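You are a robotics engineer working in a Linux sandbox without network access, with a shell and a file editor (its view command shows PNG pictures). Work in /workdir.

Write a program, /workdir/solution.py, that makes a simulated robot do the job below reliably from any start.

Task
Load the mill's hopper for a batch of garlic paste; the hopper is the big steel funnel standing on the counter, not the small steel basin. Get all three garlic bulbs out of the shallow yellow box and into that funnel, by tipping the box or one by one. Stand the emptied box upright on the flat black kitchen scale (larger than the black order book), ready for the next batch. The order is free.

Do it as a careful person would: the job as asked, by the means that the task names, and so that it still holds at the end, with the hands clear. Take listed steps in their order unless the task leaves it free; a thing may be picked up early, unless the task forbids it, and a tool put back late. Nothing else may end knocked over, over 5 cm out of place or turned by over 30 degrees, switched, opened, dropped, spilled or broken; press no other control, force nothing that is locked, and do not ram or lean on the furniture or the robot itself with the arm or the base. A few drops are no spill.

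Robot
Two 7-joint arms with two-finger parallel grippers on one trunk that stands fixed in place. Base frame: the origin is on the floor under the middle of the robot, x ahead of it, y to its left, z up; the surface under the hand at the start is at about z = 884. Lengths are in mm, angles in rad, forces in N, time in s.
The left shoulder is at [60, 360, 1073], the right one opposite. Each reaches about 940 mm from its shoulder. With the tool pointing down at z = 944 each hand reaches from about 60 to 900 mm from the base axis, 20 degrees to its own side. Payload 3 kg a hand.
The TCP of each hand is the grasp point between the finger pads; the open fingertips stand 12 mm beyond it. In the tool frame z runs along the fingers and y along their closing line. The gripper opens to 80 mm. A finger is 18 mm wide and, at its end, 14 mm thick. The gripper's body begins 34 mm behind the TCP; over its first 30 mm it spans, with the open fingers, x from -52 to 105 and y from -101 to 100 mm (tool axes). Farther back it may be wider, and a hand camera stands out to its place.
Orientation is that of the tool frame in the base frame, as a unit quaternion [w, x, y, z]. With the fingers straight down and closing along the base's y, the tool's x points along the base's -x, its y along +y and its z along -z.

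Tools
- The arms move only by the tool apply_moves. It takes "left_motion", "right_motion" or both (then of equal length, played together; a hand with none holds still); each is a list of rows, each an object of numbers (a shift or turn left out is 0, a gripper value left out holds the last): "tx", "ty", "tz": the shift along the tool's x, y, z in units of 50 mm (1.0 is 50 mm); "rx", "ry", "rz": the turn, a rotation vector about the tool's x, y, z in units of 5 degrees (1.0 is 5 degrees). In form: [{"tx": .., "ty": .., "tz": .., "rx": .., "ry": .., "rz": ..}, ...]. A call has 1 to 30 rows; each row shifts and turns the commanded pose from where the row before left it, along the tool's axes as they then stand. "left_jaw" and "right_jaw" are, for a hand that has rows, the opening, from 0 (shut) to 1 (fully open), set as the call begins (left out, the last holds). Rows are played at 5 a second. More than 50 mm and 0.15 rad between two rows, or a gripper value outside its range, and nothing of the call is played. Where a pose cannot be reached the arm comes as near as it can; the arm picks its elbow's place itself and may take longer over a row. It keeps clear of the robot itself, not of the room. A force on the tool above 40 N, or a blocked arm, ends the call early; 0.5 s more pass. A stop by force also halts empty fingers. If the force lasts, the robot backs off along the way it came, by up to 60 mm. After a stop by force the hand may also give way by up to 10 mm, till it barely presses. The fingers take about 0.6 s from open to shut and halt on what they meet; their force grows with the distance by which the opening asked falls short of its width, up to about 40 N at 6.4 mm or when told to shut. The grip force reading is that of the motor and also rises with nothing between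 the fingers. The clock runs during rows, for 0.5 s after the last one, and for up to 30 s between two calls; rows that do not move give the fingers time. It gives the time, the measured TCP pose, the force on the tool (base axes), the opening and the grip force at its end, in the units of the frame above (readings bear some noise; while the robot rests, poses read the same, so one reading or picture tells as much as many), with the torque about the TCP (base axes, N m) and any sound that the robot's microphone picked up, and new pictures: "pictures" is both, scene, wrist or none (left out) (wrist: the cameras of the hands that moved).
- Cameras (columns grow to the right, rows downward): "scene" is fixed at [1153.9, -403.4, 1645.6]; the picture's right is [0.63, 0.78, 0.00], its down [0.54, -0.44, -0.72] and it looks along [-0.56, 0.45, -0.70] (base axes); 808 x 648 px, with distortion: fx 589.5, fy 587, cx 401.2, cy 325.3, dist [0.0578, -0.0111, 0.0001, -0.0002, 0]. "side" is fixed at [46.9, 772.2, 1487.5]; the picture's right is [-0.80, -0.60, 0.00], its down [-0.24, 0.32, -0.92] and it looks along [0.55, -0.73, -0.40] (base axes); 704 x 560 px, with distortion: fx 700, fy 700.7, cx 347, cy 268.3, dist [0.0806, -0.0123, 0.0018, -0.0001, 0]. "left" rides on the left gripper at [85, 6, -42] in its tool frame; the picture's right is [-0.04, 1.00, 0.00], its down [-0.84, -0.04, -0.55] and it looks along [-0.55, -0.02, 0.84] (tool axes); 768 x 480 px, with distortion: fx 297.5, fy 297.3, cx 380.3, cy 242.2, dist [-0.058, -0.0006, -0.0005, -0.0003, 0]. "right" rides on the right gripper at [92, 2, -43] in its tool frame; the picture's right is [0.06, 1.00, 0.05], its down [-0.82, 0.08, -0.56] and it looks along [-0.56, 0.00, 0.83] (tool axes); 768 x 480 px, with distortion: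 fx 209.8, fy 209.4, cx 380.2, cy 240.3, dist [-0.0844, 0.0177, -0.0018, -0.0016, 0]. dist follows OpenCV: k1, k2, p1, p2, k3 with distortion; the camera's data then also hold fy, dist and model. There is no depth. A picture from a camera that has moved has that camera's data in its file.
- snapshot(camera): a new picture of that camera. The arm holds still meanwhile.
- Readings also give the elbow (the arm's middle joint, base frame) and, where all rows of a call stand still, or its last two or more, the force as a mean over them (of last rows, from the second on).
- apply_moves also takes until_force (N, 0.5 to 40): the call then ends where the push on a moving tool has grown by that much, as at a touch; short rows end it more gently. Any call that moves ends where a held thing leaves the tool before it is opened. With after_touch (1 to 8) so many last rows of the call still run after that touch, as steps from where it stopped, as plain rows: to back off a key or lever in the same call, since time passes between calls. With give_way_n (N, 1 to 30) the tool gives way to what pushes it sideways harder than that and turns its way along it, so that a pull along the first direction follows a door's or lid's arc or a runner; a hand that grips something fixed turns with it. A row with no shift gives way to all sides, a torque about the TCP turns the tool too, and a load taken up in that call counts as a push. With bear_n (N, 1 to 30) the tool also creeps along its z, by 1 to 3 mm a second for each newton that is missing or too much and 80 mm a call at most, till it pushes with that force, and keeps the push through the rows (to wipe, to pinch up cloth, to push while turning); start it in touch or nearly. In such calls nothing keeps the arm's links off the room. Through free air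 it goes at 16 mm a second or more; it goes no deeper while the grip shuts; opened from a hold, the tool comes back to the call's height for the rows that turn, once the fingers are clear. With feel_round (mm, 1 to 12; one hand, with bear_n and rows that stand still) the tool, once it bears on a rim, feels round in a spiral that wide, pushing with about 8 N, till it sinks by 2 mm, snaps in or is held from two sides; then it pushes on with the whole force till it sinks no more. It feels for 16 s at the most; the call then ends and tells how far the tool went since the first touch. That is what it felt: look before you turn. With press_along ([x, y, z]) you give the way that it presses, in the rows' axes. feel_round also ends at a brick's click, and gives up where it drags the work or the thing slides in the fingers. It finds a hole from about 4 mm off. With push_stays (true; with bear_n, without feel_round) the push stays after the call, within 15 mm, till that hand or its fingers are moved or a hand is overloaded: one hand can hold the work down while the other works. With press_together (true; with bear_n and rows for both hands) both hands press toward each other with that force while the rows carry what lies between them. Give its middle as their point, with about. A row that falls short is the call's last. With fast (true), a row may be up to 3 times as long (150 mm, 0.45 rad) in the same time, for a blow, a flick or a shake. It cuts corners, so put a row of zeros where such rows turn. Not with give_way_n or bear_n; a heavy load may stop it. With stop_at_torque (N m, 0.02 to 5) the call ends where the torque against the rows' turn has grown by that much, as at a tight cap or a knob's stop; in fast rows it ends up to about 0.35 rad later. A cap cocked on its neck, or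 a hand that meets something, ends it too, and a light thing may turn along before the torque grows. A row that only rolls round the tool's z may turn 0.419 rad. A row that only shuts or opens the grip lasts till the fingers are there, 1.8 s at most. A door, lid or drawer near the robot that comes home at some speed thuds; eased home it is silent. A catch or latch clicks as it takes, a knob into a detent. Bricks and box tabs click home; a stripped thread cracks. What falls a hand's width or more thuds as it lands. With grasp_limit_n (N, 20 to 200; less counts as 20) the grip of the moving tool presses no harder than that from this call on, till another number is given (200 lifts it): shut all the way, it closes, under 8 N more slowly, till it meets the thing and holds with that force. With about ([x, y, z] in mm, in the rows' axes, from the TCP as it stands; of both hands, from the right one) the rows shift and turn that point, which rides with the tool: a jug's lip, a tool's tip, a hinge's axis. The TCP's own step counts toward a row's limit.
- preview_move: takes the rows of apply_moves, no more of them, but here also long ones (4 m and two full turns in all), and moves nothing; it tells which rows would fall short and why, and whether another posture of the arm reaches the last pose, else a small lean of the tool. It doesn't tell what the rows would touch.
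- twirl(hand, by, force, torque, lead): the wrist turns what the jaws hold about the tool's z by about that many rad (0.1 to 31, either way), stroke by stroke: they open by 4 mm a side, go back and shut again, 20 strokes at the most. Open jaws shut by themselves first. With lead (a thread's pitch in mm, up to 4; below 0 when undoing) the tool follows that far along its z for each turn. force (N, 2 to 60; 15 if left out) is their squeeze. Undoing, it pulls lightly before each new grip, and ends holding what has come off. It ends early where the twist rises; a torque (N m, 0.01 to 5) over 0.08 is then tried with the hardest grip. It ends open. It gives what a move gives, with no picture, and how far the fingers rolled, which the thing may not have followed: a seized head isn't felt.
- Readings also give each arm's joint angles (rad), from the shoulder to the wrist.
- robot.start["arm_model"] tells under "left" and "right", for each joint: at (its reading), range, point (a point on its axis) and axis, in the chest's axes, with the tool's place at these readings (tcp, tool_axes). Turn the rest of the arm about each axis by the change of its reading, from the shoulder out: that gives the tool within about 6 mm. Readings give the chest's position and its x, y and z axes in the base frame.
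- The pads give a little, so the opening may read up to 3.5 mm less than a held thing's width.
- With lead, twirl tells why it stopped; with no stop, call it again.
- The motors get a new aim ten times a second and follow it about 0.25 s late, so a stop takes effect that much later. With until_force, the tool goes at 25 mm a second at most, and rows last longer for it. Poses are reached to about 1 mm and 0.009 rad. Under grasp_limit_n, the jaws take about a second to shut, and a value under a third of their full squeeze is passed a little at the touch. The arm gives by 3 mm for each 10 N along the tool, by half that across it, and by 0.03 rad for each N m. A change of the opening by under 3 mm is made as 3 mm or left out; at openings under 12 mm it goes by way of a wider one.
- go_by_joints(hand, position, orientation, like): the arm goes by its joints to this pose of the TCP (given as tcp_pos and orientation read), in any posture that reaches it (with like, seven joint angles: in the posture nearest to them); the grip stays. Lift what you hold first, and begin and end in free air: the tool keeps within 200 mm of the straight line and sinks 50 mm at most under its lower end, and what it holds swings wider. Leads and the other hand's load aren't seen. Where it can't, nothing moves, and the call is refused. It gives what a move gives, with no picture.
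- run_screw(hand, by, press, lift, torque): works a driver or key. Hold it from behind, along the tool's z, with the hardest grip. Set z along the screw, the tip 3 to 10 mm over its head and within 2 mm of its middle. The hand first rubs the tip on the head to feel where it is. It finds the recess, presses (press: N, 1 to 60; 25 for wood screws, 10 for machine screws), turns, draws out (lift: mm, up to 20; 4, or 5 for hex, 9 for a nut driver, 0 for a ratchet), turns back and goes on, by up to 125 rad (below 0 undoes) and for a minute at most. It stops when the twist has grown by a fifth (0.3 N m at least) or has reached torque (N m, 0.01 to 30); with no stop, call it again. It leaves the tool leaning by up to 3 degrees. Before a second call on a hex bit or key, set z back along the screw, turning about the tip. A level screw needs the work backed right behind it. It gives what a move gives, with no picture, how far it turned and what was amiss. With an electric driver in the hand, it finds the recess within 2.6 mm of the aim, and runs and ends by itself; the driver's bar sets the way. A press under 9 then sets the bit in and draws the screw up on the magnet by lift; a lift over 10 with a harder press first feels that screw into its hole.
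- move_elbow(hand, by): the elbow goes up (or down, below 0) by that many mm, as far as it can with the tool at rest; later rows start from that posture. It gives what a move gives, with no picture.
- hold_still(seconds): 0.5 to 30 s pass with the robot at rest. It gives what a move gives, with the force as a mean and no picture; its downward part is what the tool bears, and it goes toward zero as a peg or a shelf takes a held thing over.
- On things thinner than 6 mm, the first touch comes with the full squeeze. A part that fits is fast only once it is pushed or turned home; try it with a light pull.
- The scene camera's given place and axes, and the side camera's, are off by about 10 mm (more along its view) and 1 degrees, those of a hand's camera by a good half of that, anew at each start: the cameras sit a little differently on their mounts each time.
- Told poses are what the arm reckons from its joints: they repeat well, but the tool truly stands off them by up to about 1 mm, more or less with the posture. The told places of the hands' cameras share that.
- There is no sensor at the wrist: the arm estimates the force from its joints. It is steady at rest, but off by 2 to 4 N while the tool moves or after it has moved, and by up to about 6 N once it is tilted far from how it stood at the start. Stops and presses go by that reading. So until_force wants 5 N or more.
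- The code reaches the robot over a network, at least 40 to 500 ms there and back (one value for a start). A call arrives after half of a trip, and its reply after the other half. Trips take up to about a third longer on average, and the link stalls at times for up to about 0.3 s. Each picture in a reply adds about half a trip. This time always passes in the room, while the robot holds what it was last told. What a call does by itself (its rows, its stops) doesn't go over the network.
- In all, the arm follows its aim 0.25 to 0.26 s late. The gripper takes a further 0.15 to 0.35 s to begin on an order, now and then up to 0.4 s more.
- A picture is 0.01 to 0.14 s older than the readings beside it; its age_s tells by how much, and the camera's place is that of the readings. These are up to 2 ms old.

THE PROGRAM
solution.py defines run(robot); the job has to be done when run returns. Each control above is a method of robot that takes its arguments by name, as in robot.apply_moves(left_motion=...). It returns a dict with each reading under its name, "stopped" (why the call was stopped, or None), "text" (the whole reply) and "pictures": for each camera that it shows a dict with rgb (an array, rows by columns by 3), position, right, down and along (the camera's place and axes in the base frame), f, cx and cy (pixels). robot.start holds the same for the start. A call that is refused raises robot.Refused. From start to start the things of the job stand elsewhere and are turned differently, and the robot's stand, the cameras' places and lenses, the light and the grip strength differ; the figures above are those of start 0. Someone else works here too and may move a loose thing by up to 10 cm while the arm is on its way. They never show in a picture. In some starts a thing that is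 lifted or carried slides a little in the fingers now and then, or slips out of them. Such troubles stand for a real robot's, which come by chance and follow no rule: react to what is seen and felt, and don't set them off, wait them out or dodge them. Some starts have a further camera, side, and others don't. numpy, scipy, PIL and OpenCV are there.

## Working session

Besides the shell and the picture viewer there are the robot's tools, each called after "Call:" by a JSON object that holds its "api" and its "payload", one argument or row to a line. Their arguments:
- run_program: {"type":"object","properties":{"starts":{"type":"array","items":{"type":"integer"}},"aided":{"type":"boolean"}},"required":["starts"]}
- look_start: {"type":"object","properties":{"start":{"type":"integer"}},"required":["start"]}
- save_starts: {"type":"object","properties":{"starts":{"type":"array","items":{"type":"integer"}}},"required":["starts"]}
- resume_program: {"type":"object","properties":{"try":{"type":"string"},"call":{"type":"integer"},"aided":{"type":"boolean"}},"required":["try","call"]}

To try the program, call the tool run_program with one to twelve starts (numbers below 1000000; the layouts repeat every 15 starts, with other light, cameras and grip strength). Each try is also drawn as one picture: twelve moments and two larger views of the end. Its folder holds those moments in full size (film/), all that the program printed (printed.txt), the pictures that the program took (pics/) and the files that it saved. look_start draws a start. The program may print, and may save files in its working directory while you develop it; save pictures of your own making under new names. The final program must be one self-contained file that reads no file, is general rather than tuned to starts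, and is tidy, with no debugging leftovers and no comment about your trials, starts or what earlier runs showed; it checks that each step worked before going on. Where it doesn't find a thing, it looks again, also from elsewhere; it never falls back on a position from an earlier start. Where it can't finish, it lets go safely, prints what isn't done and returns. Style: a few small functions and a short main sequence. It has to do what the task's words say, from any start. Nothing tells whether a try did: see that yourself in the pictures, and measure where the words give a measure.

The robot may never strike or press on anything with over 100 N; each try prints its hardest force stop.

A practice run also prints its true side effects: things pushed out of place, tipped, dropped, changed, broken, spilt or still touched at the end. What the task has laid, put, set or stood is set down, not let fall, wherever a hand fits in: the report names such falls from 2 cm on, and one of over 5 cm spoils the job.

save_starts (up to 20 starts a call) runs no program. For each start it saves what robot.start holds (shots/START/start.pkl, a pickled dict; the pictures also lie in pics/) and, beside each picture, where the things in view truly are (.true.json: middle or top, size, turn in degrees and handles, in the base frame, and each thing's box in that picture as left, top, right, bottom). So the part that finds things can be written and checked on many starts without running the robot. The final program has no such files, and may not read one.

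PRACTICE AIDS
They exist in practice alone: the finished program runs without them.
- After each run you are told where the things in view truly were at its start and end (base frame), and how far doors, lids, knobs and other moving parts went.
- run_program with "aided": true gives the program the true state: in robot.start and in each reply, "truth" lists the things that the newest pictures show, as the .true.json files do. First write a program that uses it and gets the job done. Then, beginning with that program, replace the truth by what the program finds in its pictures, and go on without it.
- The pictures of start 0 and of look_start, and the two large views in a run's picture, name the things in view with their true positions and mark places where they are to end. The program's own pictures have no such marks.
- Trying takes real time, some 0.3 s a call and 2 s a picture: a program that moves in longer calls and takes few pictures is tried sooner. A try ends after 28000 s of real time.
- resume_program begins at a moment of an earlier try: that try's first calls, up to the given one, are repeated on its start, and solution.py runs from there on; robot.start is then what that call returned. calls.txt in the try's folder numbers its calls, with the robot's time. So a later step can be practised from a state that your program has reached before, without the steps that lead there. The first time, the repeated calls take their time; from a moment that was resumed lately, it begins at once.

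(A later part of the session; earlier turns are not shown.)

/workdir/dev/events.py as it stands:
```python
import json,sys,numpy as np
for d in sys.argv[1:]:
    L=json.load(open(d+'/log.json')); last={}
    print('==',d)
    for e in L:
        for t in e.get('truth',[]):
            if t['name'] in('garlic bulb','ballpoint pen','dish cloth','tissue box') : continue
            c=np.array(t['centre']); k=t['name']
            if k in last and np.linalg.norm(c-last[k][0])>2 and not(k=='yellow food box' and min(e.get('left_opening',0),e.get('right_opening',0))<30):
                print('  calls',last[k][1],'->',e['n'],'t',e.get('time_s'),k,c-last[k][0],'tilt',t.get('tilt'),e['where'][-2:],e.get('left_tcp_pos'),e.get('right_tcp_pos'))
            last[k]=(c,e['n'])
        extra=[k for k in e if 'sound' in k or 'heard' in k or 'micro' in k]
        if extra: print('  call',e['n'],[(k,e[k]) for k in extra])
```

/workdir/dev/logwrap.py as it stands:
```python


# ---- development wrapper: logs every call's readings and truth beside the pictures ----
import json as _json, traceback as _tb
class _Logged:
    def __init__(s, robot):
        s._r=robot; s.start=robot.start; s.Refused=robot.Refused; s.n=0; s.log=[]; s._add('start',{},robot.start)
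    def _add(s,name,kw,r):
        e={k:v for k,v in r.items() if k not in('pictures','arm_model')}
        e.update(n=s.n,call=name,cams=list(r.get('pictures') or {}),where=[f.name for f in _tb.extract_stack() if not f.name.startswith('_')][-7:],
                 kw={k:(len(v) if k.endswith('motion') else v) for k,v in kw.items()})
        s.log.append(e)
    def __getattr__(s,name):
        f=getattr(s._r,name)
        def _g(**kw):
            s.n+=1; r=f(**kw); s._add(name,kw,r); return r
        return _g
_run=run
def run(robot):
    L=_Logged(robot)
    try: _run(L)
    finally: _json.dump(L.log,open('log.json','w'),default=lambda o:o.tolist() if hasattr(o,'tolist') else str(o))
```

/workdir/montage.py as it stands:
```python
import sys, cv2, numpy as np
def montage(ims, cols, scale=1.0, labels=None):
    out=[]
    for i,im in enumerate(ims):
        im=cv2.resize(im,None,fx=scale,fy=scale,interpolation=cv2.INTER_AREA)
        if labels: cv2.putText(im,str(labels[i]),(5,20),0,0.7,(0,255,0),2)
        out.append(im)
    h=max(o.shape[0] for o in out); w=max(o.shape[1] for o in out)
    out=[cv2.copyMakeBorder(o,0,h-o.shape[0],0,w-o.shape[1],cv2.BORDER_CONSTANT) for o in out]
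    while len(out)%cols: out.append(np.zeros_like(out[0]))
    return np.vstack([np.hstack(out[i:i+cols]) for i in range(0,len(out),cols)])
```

Call:
{"api": "run_program", "payload": {
  "starts": [7,8,9,10,11,12,13,14,15,18],
  "aided": true
}}

```text
start 7: the program ran to its end; ended at 120 s after 63 calls; force stops 0; side effects: none; picture: runs/004_start7/film.png
truly, at the start (base frame, mm): garlic bulb middle [827.0, -118.0, 906.0], turned -96.0 degrees; mill hopper middle [758.0, 223.0, 932.0], turned -74.0 degrees; garlic bulb middle [841.0, 22.0, 906.0], turned -96.0 degrees; garlic bulb middle [834.0, -48.0, 906.0], turned -96.0 degrees; yellow food box middle [834.0, -48.0, 892.0], turned -6.0 degrees; kitchen scale middle [518.0, -95.0, 885.0], turned -86.0 degrees; kitchen scale tare button middle [437.0, -156.0, 895.0], slid to -0.0 (shut 0.0, open 2.0); ballpoint pen middle [564.0, 149.0, 881.0], turned -57.0 degrees
truly, at the end (base frame, mm): garlic bulb middle [725.0, 229.0, 942.0], turned -20.0 degrees; mill hopper middle [758.0, 223.0, 932.0], turned -74.0 degrees; garlic bulb middle [787.0, 223.0, 934.0], turned 2.0 degrees; yellow food box middle [530.0, -94.0, 910.0], turned 4.0 degrees; kitchen scale middle [518.0, -95.0, 885.0], turned -86.0 degrees; tissue box middle [380.0, 485.0, 920.0], turned -80.0 degrees; tissue box middle [375.0, 622.0, 920.0], turned -81.0 degrees; dish cloth middle [511.0, -552.0, 893.0], its own corners [[510.0, -451.0, 887.0], [544.0, -565.0, 877.0], [484.0, -667.0, 877.0], [441.0, -459.0, 877.0]], 34% lying open; ballpoint pen middle [527.0, 431.0, 881.0], turned 13.0 degrees; ballpoint pen middle [522.0, 385.0, 881.0], turned 8.0 degrees; order book cover middle [549.0, 501.0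, 885.0], turned to -0.0 degrees (shut 0.0, open 170.0); payment notice middle [285.0, 753.0, 925.0], turned -82.0 degrees; order book middle [549.0, 501.0, 880.0], turned -79.0 degrees; dish cloth middle [578.0, -366.0, 894.0], its own corners [[470.0, -333.0, 877.0], [546.0, -369.0, 877.0], [616.0, -353.0, 877.0], [580.0, -275.0, 877.0]], 27% lying open; kitchen scale tare button middle [437.0, -156.0, 895.0], slid to -0.0 (shut 0.0, open 2.0)
truly, parts that move: kitchen scale tare button slides from 0 (shut) to 2 (open) mm: -0 at the start, -0 to -0 on the way, -0 at the end; order book cover turns from 0 (shut) to 170 (open) degrees: -0 at the start, -0 to -0 on the way, -0 at the end

start 8: the program ran to its end; ended at 135 s after 63 calls; force stops 0; side effects: none; picture: runs/004_start8/film.png
truly, at the start (base frame, mm): garlic bulb middle [796.0, -172.0, 905.0], turned -99.0 degrees; mill hopper middle [767.0, 172.0, 931.0], turned -101.0 degrees; garlic bulb middle [818.0, -34.0, 905.0], turned -99.0 degrees; garlic bulb middle [807.0, -103.0, 905.0], turned -99.0 degrees; yellow food box middle [807.0, -103.0, 890.0], turned -9.0 degrees; kitchen scale middle [541.0, -169.0, 884.0], turned -77.0 degrees; kitchen scale tare button middle [470.0, -242.0, 894.0], slid to -0.0 (shut 0.0, open 2.0); dish cloth middle [494.0, -394.0, 893.0], its own corners [[393.0, -345.0, 876.0], [462.0, -392.0, 876.0], [534.0, -387.0, 876.0], [510.0, -305.0, 876.0]], 27% lying open; ballpoint pen middle [584.0, 104.0, 880.0], turned -36.0 degrees; mug middle [728.0, -434.0, 931.0], turned -52.0 degrees; ballpoint pen middle [557.0, 357.0, 880.0], turned -1.0 degrees
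truly, at the end (base frame, mm): garlic bulb middle [738.0, 180.0, 956.0], turned -9.0 degrees; mill hopper middle [767.0, 172.0, 931.0], turned -101.0 degrees; garlic bulb middle [758.0, 173.0, 905.0], turned -13.0 degrees; garlic bulb middle [789.0, 157.0, 930.0], turned -10.0 degrees; yellow food box middle [553.0, -167.0, 908.0], turned 13.0 degrees; kitchen scale middle [541.0, -169.0, 884.0], turned -77.0 degrees; tissue box middle [432.0, 477.0, 919.0], turned -89.0 degrees; dish cloth middle [399.0, -568.0, 892.0], its own corners [[414.0, -467.0, 885.0], [429.0, -585.0, 876.0], [354.0, -677.0, 876.0], [344.0, -465.0, 876.0]], 34% lying open; tissue box middle [449.0, 614.0, 919.0], turned -90.0 degrees; dish cloth middle [494.0, -394.0, 893.0], its own corners [[392.0, -342.0, 881.0], [462.0, -392.0, 876.0], [534.0, -387.0, 877.0], [536.0, -297.0, 876.0]], 27% lying open; kitchen scale tare button middle [470.0, -242.0, 894.0], slid to -0.0 (shut 0.0, open 2.0); payment notice middle [381.0, 757.0, 923.0], turned -91.0 degrees; ballpoint pen middle [569.0, 401.0, 880.0], turned 4.0 degrees; ballpoint pen middle [557.0, 357.0, 880.0], turned -1.0 degrees; order book cover middle [602.0, 466.0, 884.0], turned to -0.0 degrees (shut 0.0, open 170.0); order book middle [602.0, 466.0, 879.0], turned -88.0 degrees
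truly, parts that move: kitchen scale tare button slides from 0 (shut) to 2 (open) mm: -0 at the start, -0 to -0 on the way, -0 at the end; order book cover turns from 0 (shut) to 170 (open) degrees: -0 at the start, -0 to -0 on the way, -0 at the end

start 9: the program ran to its end; ended at 186 s after 75 calls; force stops 0; side effects: none; picture: runs/004_start9/film.png
truly, at the start (base frame, mm): garlic bulb middle [840.0, -212.0, 916.0], turned -79.0 degrees; mill hopper middle [785.0, 125.0, 942.0], turned -90.0 degrees; garlic bulb middle [813.0, -75.0, 916.0], turned -79.0 degrees; garlic bulb middle [827.0, -143.0, 916.0], turned -79.0 degrees; yellow food box middle [827.0, -143.0, 902.0], turned 11.0 degrees; kitchen scale middle [498.0, -216.0, 896.0], turned -85.0 degrees; kitchen scale tare button middle [417.0, -279.0, 906.0], slid to -0.0 (shut 0.0, open 2.0); ballpoint pen middle [594.0, 323.0, 892.0], turned -3.0 degrees; dish cloth middle [505.0, -426.0, 905.0], its own corners [[406.0, -372.0, 887.0], [473.0, -422.0, 887.0], [545.0, -420.0, 887.0], [524.0, -337.0, 887.0]], 27% lying open; ballpoint pen middle [608.0, 367.0, 892.0], turned 2.0 degrees; ballpoint pen middle [618.0, 55.0, 892.0], turned -45.0 degrees; order book cover middle [643.0, 431.0, 895.0], turned to -0.0 degrees (shut 0.0, open 170.0); order book middle [643.0, 431.0, 891.0], turned -90.0 degrees; tissue box middle [474.0, 448.0, 931.0], turned -91.0 degrees
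truly, at the end (base frame, mm): garlic bulb middle [755.0, 135.0, 962.0], turned -10.0 degrees; mill hopper middle [785.0, 125.0, 942.0], turned -90.0 degrees; garlic bulb middle [812.0, 118.0, 941.0], turned -15.0 degrees; yellow food box middle [511.0, -216.0, 920.0], turned 5.0 degrees; kitchen scale middle [498.0, -216.0, 896.0], turned -85.0 degrees; tissue box middle [474.0, 448.0, 931.0], turned -91.0 degrees; dish cloth middle [403.0, -595.0, 904.0], its own corners [[422.0, -496.0, 897.0], [433.0, -614.0, 887.0], [355.0, -703.0, 887.0], [352.0, -490.0, 887.0]], 34% lying open; tissue box middle [496.0, 584.0, 931.0], turned -92.0 degrees; dish cloth middle [505.0, -426.0, 903.0], its own corners [[405.0, -371.0, 887.0], [473.0, -422.0, 887.0], [545.0, -420.0, 887.0], [525.0, -336.0, 887.0]], 27% lying open; kitchen scale tare button middle [417.0, -279.0, 906.0], slid to -0.0 (shut 0.0, open 2.0); payment notice middle [433.0, 729.0, 935.0], turned -93.0 degrees; ballpoint pen middle [608.0, 367.0, 892.0], turned 2.0 degrees; ballpoint pen middle [594.0, 323.0, 892.0], turned -3.0 degrees; order book cover middle [643.0, 431.0, 895.0], turned to -0.0 degrees (shut 0.0, open 170.0); order book middle [643.0, 431.0, 891.0], turned -90.0 degrees
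truly, parts that move: kitchen scale tare button slides from 0 (shut) to 2 (open) mm: -0 at the start, -0 to -0 on the way, -0 at the end; order book cover turns from 0 (shut) to 170 (open) degrees: -0 at the start, -0 to -0 on the way, -0 at the end
move right t 36.0 to [ 436.73 -221.36  945.      1.66    0.      0.  ] err [246.77  49.96  -0.4    0.08   0.     0.  ] stopped in row 4 (right hand): the held thing left the tool; the commanded pose is now the measured one

start 10: the program ran to its end; ended at 134 s after 63 calls; force stops 0; side effects: none; picture: runs/004_start10/film.png
truly, at the start (base frame, mm): garlic bulb middle [845.0, -167.0, 905.0], turned -78.0 degrees; mill hopper middle [787.0, 166.0, 931.0], turned -78.0 degrees; garlic bulb middle [815.0, -30.0, 905.0], turned -78.0 degrees; garlic bulb middle [830.0, -98.0, 905.0], turned -78.0 degrees; yellow food box middle [830.0, -98.0, 891.0], turned 12.0 degrees; kitchen scale middle [495.0, -134.0, 884.0], turned 136.0 degrees; ballpoint pen middle [670.0, 140.0, 880.0], turned -88.0 degrees; kitchen scale tare button middle [516.0, -34.0, 894.0], slid to -0.0 (shut 0.0, open 2.0); ballpoint pen middle [541.0, 334.0, 880.0], turned 5.0 degrees; ballpoint pen middle [548.0, 380.0, 880.0], turned 10.0 degrees; order book cover middle [575.0, 447.0, 884.0], turned to -0.0 degrees (shut 0.0, open 170.0); dish cloth middle [554.0, -420.0, 893.0], its own corners [[449.0, -380.0, 876.0], [522.0, -420.0, 876.0], [593.0, -409.0, 876.0], [561.0, -329.0, 876.0]], 27% lying open; order book middle [575.0, 447.0, 879.0], turned -82.0 degrees
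truly, at the end (base frame, mm): garlic bulb middle [757.0, 171.0, 952.0], turned -30.0 degrees; mill hopper middle [787.0, 166.0, 931.0], turned -78.0 degrees; garlic bulb middle [815.0, 164.0, 929.0], turned -1.0 degrees; garlic bulb middle [780.0, 168.0, 905.0], turned -9.0 degrees; yellow food box middle [489.0, -141.0, 909.0], turned 46.0 degrees; kitchen scale middle [495.0, -134.0, 884.0], turned 136.0 degrees; tissue box middle [405.0, 442.0, 919.0], turned -83.0 degrees; tissue box middle [408.0, 579.0, 919.0], turned -84.0 degrees; dish cloth middle [477.0, -602.0, 892.0], its own corners [[482.0, -500.0, 886.0], [508.0, -616.0, 876.0], [443.0, -715.0, 876.0], [412.0, -505.0, 876.0]], 34% lying open; payment notice middle [326.0, 715.0, 924.0], turned -85.0 degrees; dish cloth middle [554.0, -420.0, 893.0], its own corners [[449.0, -380.0, 876.0], [522.0, -420.0, 876.0], [593.0, -409.0, 876.0], [561.0, -329.0, 876.0]], 27% lying open; ballpoint pen middle [548.0, 380.0, 880.0], turned 10.0 degrees; order book cover middle [575.0, 447.0, 884.0], turned to -0.0 degrees (shut 0.0, open 170.0); ballpoint pen middle [541.0, 334.0, 880.0], turned 5.0 degrees; order book middle [575.0, 447.0, 879.0], turned -82.0 degrees
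truly, parts that move: kitchen scale tare button slides from 0 (shut) to 2 (open) mm: -0 at the start, -0 to -0 on the way, -0 at the end; order book cover turns from 0 (shut) to 170 (open) degrees: -0 at the start, -0 to -0 on the way, -0 at the end

start 11: the program ran to its end; ended at 111 s after 60 calls; force stops 0; side effects: mill hopper was pushed out of place; picture: runs/004_start11/film.png
truly, at the start (base frame, mm): garlic bulb middle [478.0, 148.0, 917.0], turned 84.0 degrees; mill hopper middle [515.0, -150.0, 943.0], turned 91.0 degrees; garlic bulb middle [465.0, 8.0, 917.0], turned 84.0 degrees; garlic bulb middle [472.0, 78.0, 917.0], turned 84.0 degrees; yellow food box middle [472.0, 78.0, 903.0], turned 174.0 degrees; kitchen scale middle [770.0, 134.0, 896.0], turned -11.0 degrees; ballpoint pen middle [684.0, -100.0, 892.0], turned 124.0 degrees
truly, at the end (base frame, mm): garlic bulb middle [705.0, 159.0, 935.0], turned 169.0 degrees; mill hopper middle [494.0, -178.0, 943.0], turned 129.0 degrees; garlic bulb middle [842.0, 133.0, 935.0], turned 169.0 degrees; garlic bulb middle [778.0, 149.0, 935.0], turned 164.0 degrees; yellow food box middle [773.0, 146.0, 921.0], turned -101.0 degrees; kitchen scale middle [770.0, 134.0, 896.0], turned -11.0 degrees; mug middle [427.0, 477.0, 944.0], turned 112.0 degrees; top counter drawer middle [463.0, 436.0, 751.0], slid to 0.0 (shut 0.0, open 460.0); steel basin middle [599.0, -676.0, 918.0], turned 94.0 degrees
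truly, parts that move: kitchen scale tare button slides from 0 (shut) to 2 (open) mm: -0 at the start, -0 to -0 on the way, -0 at the end; order book cover turns from 0 (shut) to 170 (open) degrees: -0 at the start, -0 to -0 on the way, -0 at the end; top counter drawer slides from 0 (shut) to 460 (open) mm: 0 at the start, 0 to 0 on the way, 0 at the end
move right t 26.1 to [465.     8.   916.    -1.05   0.    -0.  ] err [-0.1   0.4  14.3  -0.   -0.    0.01] stopped in row 8 (right hand): the force on the tool changed by as much as was asked; the commanded pose now lies on the row's line, as far along as the tool got
move right t 34.1 to [465.     8.   916.    -1.05   0.    -0.  ] err [-0.2  0.1 14.4 -0.   0.   0. ] stopped in row 8 (right hand): the force on the tool changed by as much as was asked; the commanded pose now lies on the row's line, as far along as the tool got
move right t 42.3 to [465.     8.   916.    -1.05   0.    -0.  ] err [ 0.3  0.1 14.4 -0.  -0.   0. ] stopped in row 8 (right hand): the force on the tool changed by as much as was asked; the commanded pose now lies on the row's line, as far along as the tool got
move right t 50.5 to [465.     8.   916.    -1.05   0.    -0.  ] err [-0.2   0.6  14.2  -0.   -0.    0.01] stopped in row 8 (right hand): the force on the tool changed by as much as was asked; the commanded pose now lies on the row's line, as far along as the tool got
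move right t 58.7 to [465.     8.   916.    -1.03   0.    -0.  ] err [ 0.   0.1 14.5 -0.  -0.   0. ] stopped in row 8 (right hand): the force on the tool changed by as much as was asked; the commanded pose now lies on the row's line, as far along as the tool got
move right t 66.9 to [465.     8.   916.    -1.03   0.    -0.  ] err [-0.1   0.6  14.4  -0.   -0.    0.01] stopped in row 8 (right hand): the force on the tool changed by as much as was asked; the commanded pose now lies on the row's line, as far along as the tool got
move right t 75.0 to [465.     8.   916.    -1.03   0.    -0.  ] err [ 0.   0.8 14.9 -0.   0.  -0. ] stopped in row 8 (right hand): the force on the tool changed by as much as was asked; the commanded pose now lies on the row's line, as far along as the tool got

start 12: the program ran to its end; ended at 124 s after 64 calls; force stops 0; side effects: none; picture: runs/004_start12/film.png
truly, at the start (base frame, mm): garlic bulb middle [739.0, -68.0, 906.0], turned -97.0 degrees; mill hopper middle [669.0, 290.0, 932.0], turned -90.0 degrees; garlic bulb middle [756.0, 71.0, 906.0], turned -97.0 degrees; garlic bulb middle [747.0, 1.0, 906.0], turned -97.0 degrees; yellow food box middle [747.0, 1.0, 892.0], turned -7.0 degrees; kitchen scale middle [473.0, -50.0, 885.0], turned 50.0 degrees; ballpoint pen middle [497.0, 235.0, 881.0], turned 25.0 degrees; ballpoint pen middle [436.0, 438.0, 881.0], turned 7.0 degrees; kitchen scale tare button middle [574.0, -63.0, 895.0], slid to -0.0 (shut 0.0, open 2.0); ballpoint pen middle [442.0, 483.0, 881.0], turned 12.0 degrees; dish cloth middle [481.0, -315.0, 894.0], its own corners [[374.0, -280.0, 877.0], [449.0, -317.0, 877.0], [520.0, -302.0, 877.0], [484.0, -224.0, 877.0]], 27%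 lying open
truly, at the end (base frame, mm): garlic bulb middle [639.0, 295.0, 943.0], turned 0.0 degrees; mill hopper middle [670.0, 290.0, 932.0], turned -90.0 degrees; garlic bulb middle [661.0, 293.0, 906.0], turned 168.0 degrees; garlic bulb middle [699.0, 282.0, 929.0], turned 3.0 degrees; yellow food box middle [465.0, -42.0, 910.0], turned -40.0 degrees; kitchen scale middle [473.0, -50.0, 885.0], turned 50.0 degrees; tissue box middle [296.0, 539.0, 920.0], turned -81.0 degrees; dish cloth middle [412.0, -500.0, 893.0], its own corners [[412.0, -398.0, 887.0], [444.0, -513.0, 877.0], [383.0, -615.0, 877.0], [343.0, -406.0, 877.0]], 34% lying open; ballpoint pen middle [436.0, 438.0, 881.0], turned 7.0 degrees; ballpoint pen middle [442.0, 483.0, 881.0], turned 12.0 degrees; tissue box middle [293.0, 677.0, 920.0], turned -82.0 degrees; order book cover middle [465.0, 552.0, 885.0], turned to -0.0 degrees (shut 0.0, open 170.0); order book middle [465.0, 552.0, 880.0], turned -80.0 degrees; dish cloth middle [481.0, -315.0, 894.0], its own corners [[374.0, -280.0, 877.0], [449.0, -317.0, 877.0], [520.0, -302.0, 877.0], [484.0, -224.0, 877.0]], 27% lying open; ballpoint pen middle [497.0, 235.0, 881.0], turned 25.0 degrees; payment notice middle [205.0, 809.0, 925.0], turned -83.0 degrees
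truly, parts that move: kitchen scale tare button slides from 0 (shut) to 2 (open) mm: -0 at the start, -0 to -0 on the way, -0 at the end; order book cover turns from 0 (shut) to 170 (open) degrees: -0 at the start, -0 to -0 on the way, -0 at the end; top counter drawer slides from 0 (shut) to 460 (open) mm: 0 at the start, 0 to 0 on the way, 0 at the end

start 13: the program ran to its end; ended at 119 s after 63 calls; force stops 0; side effects: none; picture: runs/004_start13/film.png
truly, at the start (base frame, mm): garlic bulb middle [812.0, -199.0, 917.0], turned -73.0 degrees; mill hopper middle [734.0, 129.0, 943.0], turned -108.0 degrees; garlic bulb middle [772.0, -65.0, 917.0], turned -73.0 degrees; garlic bulb middle [792.0, -132.0, 917.0], turned -73.0 degrees; yellow food box middle [792.0, -132.0, 903.0], turned 17.0 degrees; kitchen scale middle [408.0, -138.0, 896.0], turned -6.0 degrees; ballpoint pen middle [571.0, 69.0, 892.0], turned -20.0 degrees; dish cloth middle [501.0, -437.0, 906.0], its own corners [[397.0, -394.0, 888.0], [469.0, -437.0, 888.0], [540.0, -428.0, 888.0], [511.0, -347.0, 888.0]], 27% lying open; mug middle [718.0, -509.0, 944.0], turned -78.0 degrees; ballpoint pen middle [516.0, 316.0, 892.0], turned 3.0 degrees; kitchen scale tare button middle [454.0, -230.0, 907.0], slid to -0.0 (shut 0.0, open 2.0); ballpoint pen middle [525.0, 361.0, 892.0], turned 8.0 degrees; order book cover middle [554.0, 428.0, 896.0], turned to -0.0 degrees (shut 0.0, open 170.0); order book middle [554.0, 428.0, 891.0], turned -84.0 degrees
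truly, at the end (base frame, mm): garlic bulb middle [727.0, 132.0, 917.0], turned -22.0 degrees; mill hopper middle [734.0, 129.0, 943.0], turned -108.0 degrees; garlic bulb middle [706.0, 141.0, 964.0], turned -25.0 degrees; garlic bulb middle [761.0, 122.0, 941.0], turned -39.0 degrees; yellow food box middle [410.0, -125.0, 921.0], turned 84.0 degrees; kitchen scale middle [408.0, -138.0, 896.0], turned -6.0 degrees; tissue box middle [384.0, 429.0, 931.0], turned -85.0 degrees; tissue box middle [392.0, 566.0, 931.0], turned -86.0 degrees; dish cloth middle [417.0, -616.0, 905.0], its own corners [[425.0, -515.0, 898.0], [448.0, -632.0, 888.0], [379.0, -728.0, 888.0], [355.0, -517.0, 888.0]], 34% lying open; dish cloth middle [501.0, -437.0, 906.0], its own corners [[397.0, -394.0, 888.0], [469.0, -437.0, 888.0], [540.0, -428.0, 888.0], [511.0, -347.0, 888.0]], 27% lying open; payment notice middle [315.0, 705.0, 936.0], turned -87.0 degrees; ballpoint pen middle [525.0, 361.0, 892.0], turned 8.0 degrees; order book cover middle [554.0, 428.0, 896.0], turned to -0.0 degrees (shut 0.0, open 170.0); order book middle [554.0, 428.0, 891.0], turned -84.0 degrees; ballpoint pen middle [516.0, 316.0, 892.0], turned 3.0 degrees; kitchen scale tare button middle [454.0, -230.0, 907.0], slid to -0.0 (shut 0.0, open 2.0)
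truly, parts that move: kitchen scale tare button slides from 0 (shut) to 2 (open) mm: -0 at the start, -0 to -0 on the way, -0 at the end; order book cover turns from 0 (shut) to 170 (open) degrees: -0 at the start, -0 to -0 on the way, -0 at the end

start 14: the program ran to its end; ended at 154 s after 64 calls; force stops 0; side effects: none; picture: runs/004_start14/film.png
truly, at the start (base frame, mm): garlic bulb middle [758.0, -246.0, 918.0], turned -103.0 degrees; mill hopper middle [749.0, 101.0, 944.0], turned -88.0 degrees; garlic bulb middle [791.0, -110.0, 918.0], turned -103.0 degrees; garlic bulb middle [775.0, -178.0, 918.0], turned -103.0 degrees; yellow food box middle [775.0, -178.0, 904.0], turned -13.0 degrees; kitchen scale middle [401.0, -178.0, 897.0], turned 33.0 degrees; kitchen scale tare button middle [494.0, -220.0, 907.0], slid to -0.0 (shut 0.0, open 2.0); dish cloth middle [470.0, -457.0, 906.0], its own corners [[369.0, -408.0, 889.0], [438.0, -455.0, 889.0], [510.0, -450.0, 889.0], [485.0, -368.0, 889.0]], 27% lying open; mug middle [797.0, -499.0, 944.0], turned -129.0 degrees; ballpoint pen middle [575.0, 138.0, 893.0], turned -78.0 degrees
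truly, at the end (base frame, mm): garlic bulb middle [720.0, 103.0, 958.0], turned -18.0 degrees; mill hopper middle [749.0, 101.0, 944.0], turned -88.0 degrees; garlic bulb middle [739.0, 105.0, 918.0], turned 161.0 degrees; garlic bulb middle [778.0, 90.0, 940.0], turned 8.0 degrees; yellow food box middle [396.0, -167.0, 922.0], turned -57.0 degrees; kitchen scale middle [401.0, -178.0, 897.0], turned 33.0 degrees; tissue box middle [401.0, 414.0, 932.0], turned -88.0 degrees; tissue box middle [416.0, 551.0, 932.0], turned -89.0 degrees; dish cloth middle [470.0, -457.0, 906.0], its own corners [[369.0, -408.0, 889.0], [438.0, -455.0, 889.0], [510.0, -450.0, 889.0], [485.0, -368.0, 889.0]], 27% lying open; dish cloth middle [376.0, -631.0, 905.0], its own corners [[391.0, -531.0, 899.0], [406.0, -649.0, 889.0], [332.0, -741.0, 889.0], [321.0, -529.0, 889.0]], 34% lying open; payment notice middle [347.0, 694.0, 937.0], turned -90.0 degrees; ballpoint pen middle [538.0, 339.0, 893.0], turned 5.0 degrees; order book cover middle [570.0, 404.0, 897.0], turned to -0.0 degrees (shut 0.0, open 170.0); order book middle [570.0, 404.0, 892.0], turned -87.0 degrees; ballpoint pen middle [526.0, 295.0, 893.0], turned 0.0 degrees; kitchen scale tare button middle [494.0, -220.0, 907.0], slid to -0.0 (shut 0.0, open 2.0)
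truly, parts that move: kitchen scale tare button slides from 0 (shut) to 2 (open) mm: -0 at the start, -0 to -0 on the way, -0 at the end; order book cover turns from 0 (shut) to 170 (open) degrees: -0 at the start, -0 to -0 on the way, -0 at the end

start 15: the program ran to its end; ended at 118 s after 63 calls; force stops 0; side effects: none; picture: runs/004_start15/film.png
truly, at the start (base frame, mm): garlic bulb middle [811.0, -181.0, 914.0], turned -93.0 degrees; mill hopper middle [775.0, 333.0, 940.0], turned -166.0 degrees; garlic bulb middle [819.0, -41.0, 914.0], turned -93.0 degrees; garlic bulb middle [815.0, -111.0, 914.0], turned -93.0 degrees; yellow food box middle [815.0, -111.0, 900.0], turned -3.0 degrees; kitchen scale middle [499.0, -88.0, 893.0], turned 101.0 degrees; kitchen scale tare button middle [574.0, -18.0, 903.0], slid to -0.0 (shut 0.0, open 2.0); dish cloth middle [547.0, -418.0, 903.0], its own corners [[442.0, -377.0, 885.0], [516.0, -418.0, 885.0], [586.0, -408.0, 885.0], [555.0, -328.0, 885.0]], 27% lying open; ballpoint pen middle [662.0, 155.0, 889.0], turned 30.0 degrees; ballpoint pen middle [542.0, 336.0, 889.0], turned 4.0 degrees; mug middle [761.0, -429.0, 940.0], turned -46.0 degrees
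truly, at the end (base frame, mm): garlic bulb middle [743.0, 324.0, 959.0], turned -15.0 degrees; mill hopper middle [775.0, 333.0, 940.0], turned -166.0 degrees; garlic bulb middle [767.0, 334.0, 914.0], turned -1.0 degrees; garlic bulb middle [802.0, 334.0, 939.0], turned -5.0 degrees; yellow food box middle [487.0, -91.0, 918.0], turned 11.0 degrees; kitchen scale middle [499.0, -88.0, 893.0], turned 101.0 degrees; tissue box middle [408.0, 445.0, 928.0], turned -84.0 degrees; tissue box middle [412.0, 582.0, 928.0], turned -85.0 degrees; dish cloth middle [468.0, -599.0, 902.0], its own corners [[474.0, -498.0, 895.0], [499.0, -614.0, 885.0], [433.0, -712.0, 885.0], [404.0, -501.0, 885.0]], 34% lying open; payment notice middle [331.0, 719.0, 933.0], turned -86.0 degrees; dish cloth middle [547.0, -418.0, 903.0], its own corners [[442.0, -377.0, 885.0], [516.0, -418.0, 885.0], [586.0, -408.0, 885.0], [555.0, -328.0, 885.0]], 27% lying open; ballpoint pen middle [551.0, 381.0, 889.0], turned 9.0 degrees; order book cover middle [578.0, 449.0, 893.0], turned to -0.0 degrees (shut 0.0, open 170.0); ballpoint pen middle [542.0, 336.0, 889.0], turned 4.0 degrees; order book middle [578.0, 449.0, 888.0], turned -83.0 degrees
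truly, parts that move: kitchen scale tare button slides from 0 (shut) to 2 (open) mm: -0 at the start, -0 to -0 on the way, -0 at the end; order book cover turns from 0 (shut) to 170 (open) degrees: -0 at the start, -0 to -0 on the way, -0 at the end

start 18: the program ran to its end; ended at 103 s after 60 calls; force stops 0; side effects: none; picture: runs/004_start18/film.png
truly, at the start (base frame, mm): garlic bulb middle [528.0, 137.0, 906.0], turned 91.0 degrees; mill hopper middle [546.0, -182.0, 932.0], turned 92.0 degrees; garlic bulb middle [530.0, -3.0, 906.0], turned 91.0 degrees; garlic bulb middle [529.0, 67.0, 906.0], turned 91.0 degrees; yellow food box middle [529.0, 67.0, 892.0], turned -179.0 degrees; kitchen scale middle [813.0, 91.0, 885.0], turned -129.0 degrees; mug middle [616.0, 378.0, 932.0], turned 41.0 degrees; kitchen scale tare button middle [712.0, 102.0, 895.0], slid to -0.0 (shut 0.0, open 2.0); dish cloth middle [842.0, 342.0, 895.0], its own corners [[940.0, 287.0, 877.0], [873.0, 338.0, 877.0], [802.0, 337.0, 877.0], [821.0, 254.0, 877.0]], 27% lying open
truly, at the end (base frame, mm): garlic bulb middle [866.0, 136.0, 924.0], turned 51.0 degrees; mill hopper middle [546.0, -182.0, 932.0], turned 92.0 degrees; garlic bulb middle [763.0, 29.0, 924.0], turned 51.0 degrees; garlic bulb middle [822.0, 82.0, 924.0], turned 51.0 degrees; yellow food box middle [822.0, 82.0, 910.0], turned 141.0 degrees; kitchen scale middle [813.0, 91.0, 885.0], turned -129.0 degrees; mug middle [616.0, 378.0, 932.0], turned 41.0 degrees; steel basin middle [527.0, -702.0, 907.0], turned 84.0 degrees
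truly, parts that move: kitchen scale tare button slides from 0 (shut) to 2 (open) mm: -0 at the start, -0 to -0 on the way, -0 at the end; top counter drawer slides from 0 (shut) to 460 (open) mm: 0 at the start, 0 to 0 on the way, 0 at the end; order book cover turns from 0 (shut) to 170 (open) degrees: -0 at the start, -0 to -0 on the way, -0 at the end
move right t 25.2 to [530.    -3.   905.    -0.93   0.    -0.  ] err [-0.3 -0.2 14.9 -0.   0.   0. ] stopped in row 8 (right hand): the force on the tool changed by as much as was asked; the commanded pose now lies on the row's line, as far along as the tool got
move right t 32.7 to [530.    -3.   905.    -0.93   0.    -0.  ] err [ 0.  -0.6 14.9 -0.   0.   0. ] stopped in row 8 (right hand): the force on the tool changed by as much as was asked; the commanded pose now lies on the row's line, as far along as the tool got
move right t 40.5 to [530.    -3.   905.    -0.93   0.    -0.  ] err [-0.3  0.3 14.6  0.  -0.  -0. ] stopped in row 8 (right hand): the force on the tool changed by as much as was asked; the commanded pose now lies on the row's line, as far along as the tool got
move right t 48.2 to [530.    -3.   905.    -0.93   0.    -0.  ] err [ 0.    1.   14.4   0.   -0.01  0.  ] stopped in row 8 (right hand): the force on the tool changed by as much as was asked; the commanded pose now lies on the row's line, as far along as the tool got
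move right t 55.8 to [530.    -3.   905.    -0.93   0.    -0.  ] err [ 0.    0.4  14.5   0.   -0.01  0.  ] stopped in row 8 (right hand): the force on the tool changed by as much as was asked; the commanded pose now lies on the row's line, as far along as the tool got
move right t 63.5 to [530.    -3.   905.    -0.93   0.    -0.  ] err [-0.4   0.4  14.3   0.   -0.01  0.  ] stopped in row 8 (right hand): the force on the tool changed by as much as was asked; the commanded pose now lies on the row's line, as far along as the tool got
move right t 71.2 to [530.    -3.   905.    -0.93   0.    -0.  ] err [ 0.3 -0.4 14.6 -0.  -0.   0. ] stopped in row 8 (right hand): the force on the tool changed by as much as was asked; the commanded pose now lies on the row's line, as far along as the tool got
```

```bash
cd /workdir; python3 dev/events.py runs/004_start* | cut -c1-170; python3 - <<'E'
import json
L=json.load(open('runs/004_start9/log.json'))
for e in L[13:24]:
    print(e['n'],e['call'],e.get('time_s'),e.get('right_tcp_pos'),e.get('right_opening'),[(t['name'][:3],t['centre'],t['yaw'],t['tilt']) for t in e['truth'] if t['name'][:3] in('gar','yel')], e['text'].split('\n')[-1][:100] if e['stopped'] else '')
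print([l for l in L[15]['text'].split('\n')][-4:])
from montage import *
import glob
ims=[]
for s in (8,9):
    f=sorted(glob.glob(f'runs/004_start{s}/pics/*_scene.png'))[-1]; ims.append(cv2.imread(f)[330:,50:600])
    f=sorted(glob.glob(f'runs/004_start{s}/pics/*_right.png'))[-1]; ims.append(cv2.imread(f)[:318,50:600])
cv2.imwrite('v/a.png',montage(ims,2,1.2))
E
```

```text
== runs/004_start10
== runs/004_start11
  calls 42 -> 43 t 79.1 mill hopper [-21. -28.   0.] tilt 0 ['move_bulbs', 'move'] [289.4, 470.5, 1136.9] [292.0, -470.5, 1136.7]
== runs/004_start12
== runs/004_start13
== runs/004_start14
== runs/004_start15
== runs/004_start18
  calls 42 -> 43 t 75.2 yellow food box [-2. -2.  0.] tilt 0 ['move_bulbs', 'move'] [289.8, 470.0, 1126.3] [289.9, -470.9, 1122.4]
== runs/004_start7
== runs/004_start8
== runs/004_start9
13 apply_moves 34.2 [755.3, -157.5, 945.3] 2.7 [('gar', [841.0, -214.0, 951.0], -79.0, 1), ('gar', [815.0, -76.0, 951.0], -79.0, 1), ('gar', [828.0, -145.0, 951.0], -79.0, 1), ('yel', [827.0, -145.0, 934.0], 11.0, 1)] 
14 apply_moves 36.0 [683.5, -171.4, 944.6] 0.0 [('gar', [804.0, -223.0, 920.0], -76.0, 5), ('gar', [771.0, -89.0, 918.0], -81.0, 4), ('gar', [782.0, -157.0, 919.0], -80.0, 3), ('yel', [789.0, -152.0, 902.0], 10.0, 0)] stopped in row 4 (right hand): the held thing left the tool; the commanded pose is now the measured 
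15 snapshot None None None [('gar', [802.0, -223.0, 916.0], -76.0, 0), ('gar', [770.0, -88.0, 916.0], -81.0, 0), ('gar', [783.0, -156.0, 916.0], -80.0, 0), ('yel', [789.0, -152.0, 902.0], 10.0, 0)] 
16 snapshot None None None [('gar', [802.0, -223.0, 916.0], -76.0, 0), ('gar', [770.0, -88.0, 916.0], -81.0, 0), ('gar', [783.0, -156.0, 916.0], -80.0, 0), ('yel', [789.0, -152.0, 902.0], 10.0, 0)] 
17 apply_moves 40.0 [683.5, -171.7, 944.9] 25.1 [('gar', [802.0, -223.0, 916.0], -76.0, 0), ('gar', [770.0, -88.0, 916.0], -81.0, 0), ('gar', [783.0, -156.0, 916.0], -80.0, 0), ('yel', [789.0, -152.0, 902.0], 10.0, 0)] 
18 apply_moves 42.8 [682.8, -171.7, 1087.1] 25.1 [('gar', [802.0, -223.0, 916.0], -76.0, 0), ('gar', [770.0, -88.0, 916.0], -81.0, 0), ('gar', [783.0, -156.0, 916.0], -80.0, 0), ('yel', [789.0, -152.0, 902.0], 10.0, 0)] 
19 apply_moves 47.4 [291.6, -469.7, 1136.3] 25.1 [('gar', [802.0, -223.0, 916.0], -76.0, 0), ('gar', [770.0, -88.0, 916.0], -81.0, 0), ('gar', [783.0, -156.0, 916.0], -80.0, 0), ('yel', [789.0, -152.0, 902.0], 10.0, 0)] 
20 apply_moves 52.4 [715.6, -164.0, 1064.3] 35.1 [('gar', [802.0, -223.0, 916.0], -76.0, 0), ('gar', [770.0, -88.0, 916.0], -81.0, 0), ('gar', [783.0, -156.0, 916.0], -80.0, 0), ('yel', [789.0, -152.0, 902.0], 10.0, 0)] 
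21 apply_moves 54.6 [716.0, -163.8, 972.4] 35.1 [('gar', [802.0, -223.0, 916.0], -76.0, 0), ('gar', [770.0, -88.0, 916.0], -81.0, 0), ('gar', [783.0, -156.0, 916.0], -80.0, 0), ('yel', [789.0, -152.0, 902.0], 10.0, 0)] 
22 apply_moves 56.7 [716.6, -165.2, 942.1] 35.1 [('gar', [802.0, -223.0, 916.0], -76.0, 0), ('gar', [770.0, -88.0, 916.0], -81.0, 0), ('gar', [783.0, -156.0, 916.0], -80.0, 0), ('yel', [789.0, -152.0, 902.0], 10.0, 0)] 
23 apply_moves 59.2 [716.6, -164.9, 912.7] 35.1 [('gar', [802.0, -223.0, 916.0], -76.0, 0), ('gar', [770.0, -88.0, 916.0], -81.0, 0), ('gar', [783.0, -156.0, 916.0], -80.0, 0), ('yel', [789.0, -152.0, 902.0], 10.0, 0)] 
['taken']
```

View /workdir/v/a.png

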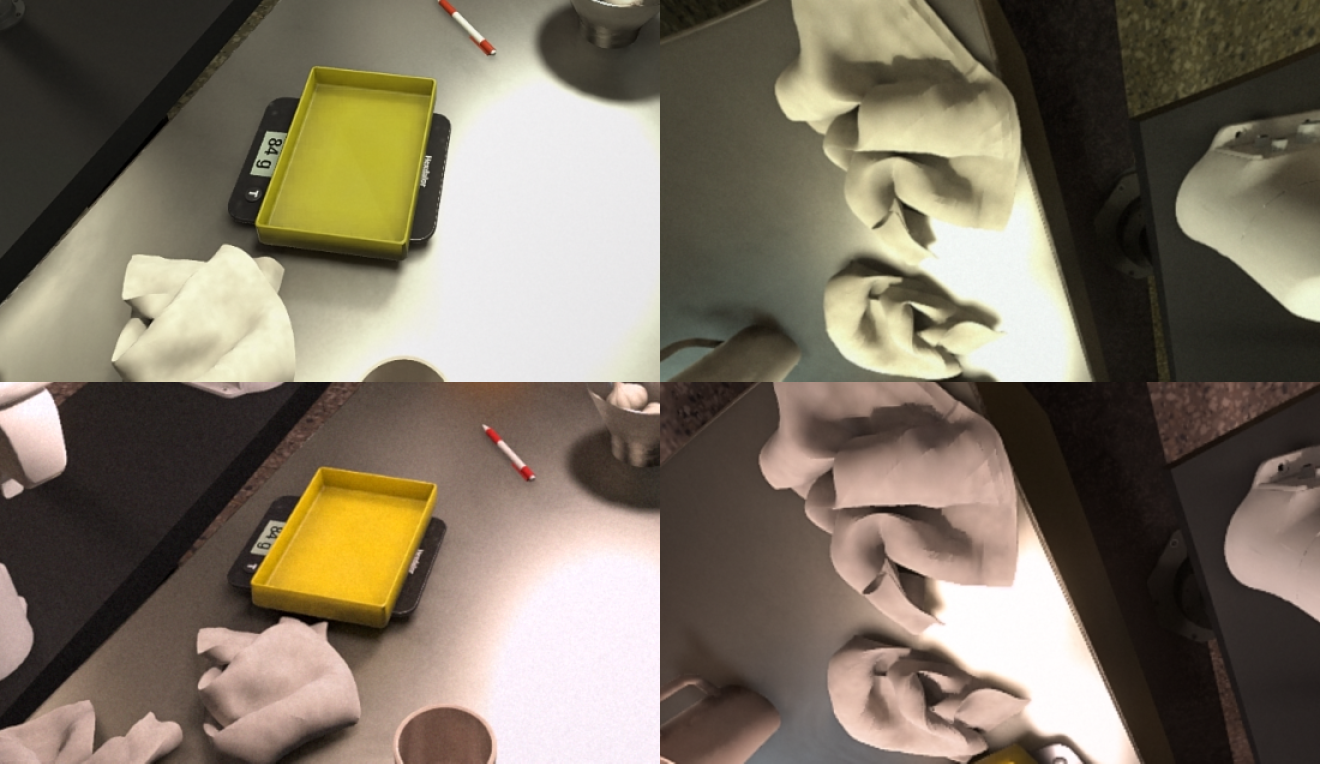

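```bash
cd /workdir
cat > dev/data.py <<'E'
import json,glob,cv2,numpy as np,pickle,os
def picture(d,n,cam):
    p=json.load(open(f'{d}/pics/{n:03d}_{cam}.json'))
    p={k:(np.array(v,float) if isinstance(v,list) else v) for k,v in p.items()}
    p['rgb']=cv2.imread(f'{d}/pics/{n:03d}_{cam}.png')[:,:,::-1].copy()
    return p
def log(d): return json.load(open(d+'/log.json'))
def reply(d,e):
    r=dict(e); r['pictures']={c:picture(d,e['n'],c) for c in e['cams']}; return r
def truth(entries):
    T={}
    for e in entries:
        U={}
        for t in e.get('truth',[]): U.setdefault(t['name'],[]).append(t)
        T.update(U)
    return T
RUNS=sorted(glob.glob('/workdir/runs/00[34]_start*'),key=lambda d:int(d.split('start')[-1]))
E
cd dev; python3 - <<'E'
from data import *
d=RUNS[0]; s=pickle.load(open('../shots/1/start.pkl','rb'))
print(np.abs(picture(d,0,'left')['rgb'].astype(int)-s['pictures']['left']['rgb']).mean())
H={'yellow food box':[],'tissue box':[]}
for d in RUNS:
    L=log(d); T=truth(L[:8])
    for e in L[:8]:
        for c in e['cams']:
            p=picture(d,e['n'],c)
            K=np.array([[p['f'],0,p['cx']],[0,p['fy'],p['cy']],[0,0,1]]);R=np.array([p['right'],p['down'],p['along']])
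            for name in H:
                if name not in T: continue
                t=T[name][0]; P=np.array([np.array(t['centre'])+[a,b,0 if name[0]=='y' else 44] for a in(-45,45) for b in (-40,0,40)])
                loc=(P-p['position'])@R.T
                if (np.abs(loc[:,:2]/loc[:,2:])>[1.3,.8]).any() or (c in('left','right') and (loc[:,1]/loc[:,2]>.3).any()): continue
                uv=cv2.projectPoints(loc,np.zeros(3),np.zeros(3),K,p['dist'])[0][:,0].astype(int)
                if (uv<0).any() or (uv>=p['rgb'].shape[1::-1]).any(): continue
                hsv=cv2.cvtColor(cv2.blur(p['rgb'],(3,3)).astype(np.float32)/255,cv2.COLOR_RGB2HSV)
                H[name].append(np.median(hsv[uv[:,1],uv[:,0]],0))
for k,v in H.items(): v=np.array(v); print(k,len(v)); print(np.percentile(v[v[:,1]>.3],[0,2,10,50,90,98,100],axis=0).T.round(2))
E
```

```text
0.0Traceback (most recent call last):
  File "<stdin>", line 9, in <module>
  File "/workdir/dev/data.py", line 3, in picture
    p=json.load(open(f'{d}/pics/{n:03d}_{cam}.json'))
                ~~~~^^^^^^^^^^^^^^^^^^^^^^^^^^^^^^^^
FileNotFoundError: [Errno 2] No such file or directory: '/workdir/runs/003_start1/pics/004_right.json'
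```

```bash
cd /workdir; ls runs/003_start1/pics | grep png | head -24 | tr '\n' ' '; ls runs/003_start1/pics | grep -c png;  ls runs/002_start0/pics | grep -c png; python3 -c "
import json
L=json.load(open('runs/003_start1/log.json'))
print([(e['n'],e['cams']) for e in L[:14]], sum(len(e['cams']) for e in L))"; for d in runs/00[34]*; do ls $d/pics | grep -c png; done | tr '\n' ' '; ls runs/003_start1
```

```text
000_left.png 000_right.png 000_scene.png 000_side.png 002_left.png 002_right.png 003_left.png 003_right.png 005_left.png 005_right.png 006_left.png 006_right.png 008_left.png 008_right.png 008_scene.png 009_side.png 010_right.png 011_right.png 013_right.png 018_right.png 018_scene.png 019_side.png 020_left.png 023_right.png 50
84
[(0, ['scene', 'right', 'left', 'side']), (1, []), (2, ['right', 'left']), (3, ['right', 'left']), (4, ['right', 'left']), (5, ['right', 'left']), (6, ['scene', 'right', 'left']), (7, ['side']), (8, ['right']), (9, ['right']), (10, ['right']), (11, []), (12, []), (13, [])] 50
50 50 57 50 51 51 49 57 49 49 49 49 57 49 49 58 calls.txt
film
film.png
log.json
pics
printed.txt
solution.py
```

```bash
cd /workdir/dev; python3 - <<'E'
s=open('data.py').read()
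s=s.replace("def log(d): return json.load(open(d+'/log.json'))","""def log(d):
    L=json.load(open(d+'/log.json'))
    for cam in ('left','right','scene','side'):
        ns=sorted(int(os.path.basename(f).split('_')[0]) for f in glob.glob(f'{d}/pics/*_{cam}.png'))
        es=[e for e in L if cam in e['cams']]
        if len(ns)!=len(es): print('picture count differs',d,cam,len(ns),len(es))
        for e,n in zip(es,ns): e['pic']=n
    return L""").replace("picture(d,e['n'],c)","picture(d,e['pic'],c)")
open('data.py','w').write(s)
E
cat > hue.py <<'E'
from data import *
H={'yellow food box':[],'tissue box':[]}
for d in RUNS:
    L=log(d); T=truth(L[:8])
    for e in L[:8]:
        for c in e['cams']:
            p=picture(d,e['pic'],c)
            K=np.array([[p['f'],0,p['cx']],[0,p['fy'],p['cy']],[0,0,1]]);R=np.array([p['right'],p['down'],p['along']])
            for name in H:
                if name not in T: continue
                t=T[name][0]; P=np.array([np.array(t['centre'])+[a,b,0 if name[0]=='y' else 44] for a in(-45,45) for b in (-40,0,40)])
                loc=(P-p['position'])@R.T
                if (np.abs(loc[:,:2]/loc[:,2:])>[1.3,.8]).any() or (c in('left','right') and (loc[:,1]/loc[:,2]>.3).any()): continue
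                uv=cv2.projectPoints(loc,np.zeros(3),np.zeros(3),K,p['dist'])[0][:,0].astype(int)
                if (uv<0).any() or (uv>=p['rgb'].shape[1::-1]).any(): continue
                hsv=cv2.cvtColor(cv2.blur(p['rgb'],(3,3)).astype(np.float32)/255,cv2.COLOR_RGB2HSV)
                H[name].append(np.median(hsv[uv[:,1],uv[:,0]],0))
for k,v in H.items(): v=np.array(v); print(k,len(v)); print(np.percentile(v[v[:,1]>.3],[0,2,10,50,90,98,100],axis=0).T.round(2))
E
python3 hue.py
```

```text
yellow food box 148
[[38.   38.93 40.76 48.4  54.27 58.66 65.96]
 [ 0.35  0.43  0.53  0.7   0.83  0.88  0.93]
 [ 0.1   0.41  0.61  0.83  0.99  1.    1.  ]]
tissue box 48
[[24.3  24.38 28.52 33.79 39.17 42.36 49.48]
 [ 0.44  0.46  0.48  0.69  0.79  0.82  0.82]
 [ 0.43  0.45  0.71  0.87  0.99  1.    1.  ]]
```

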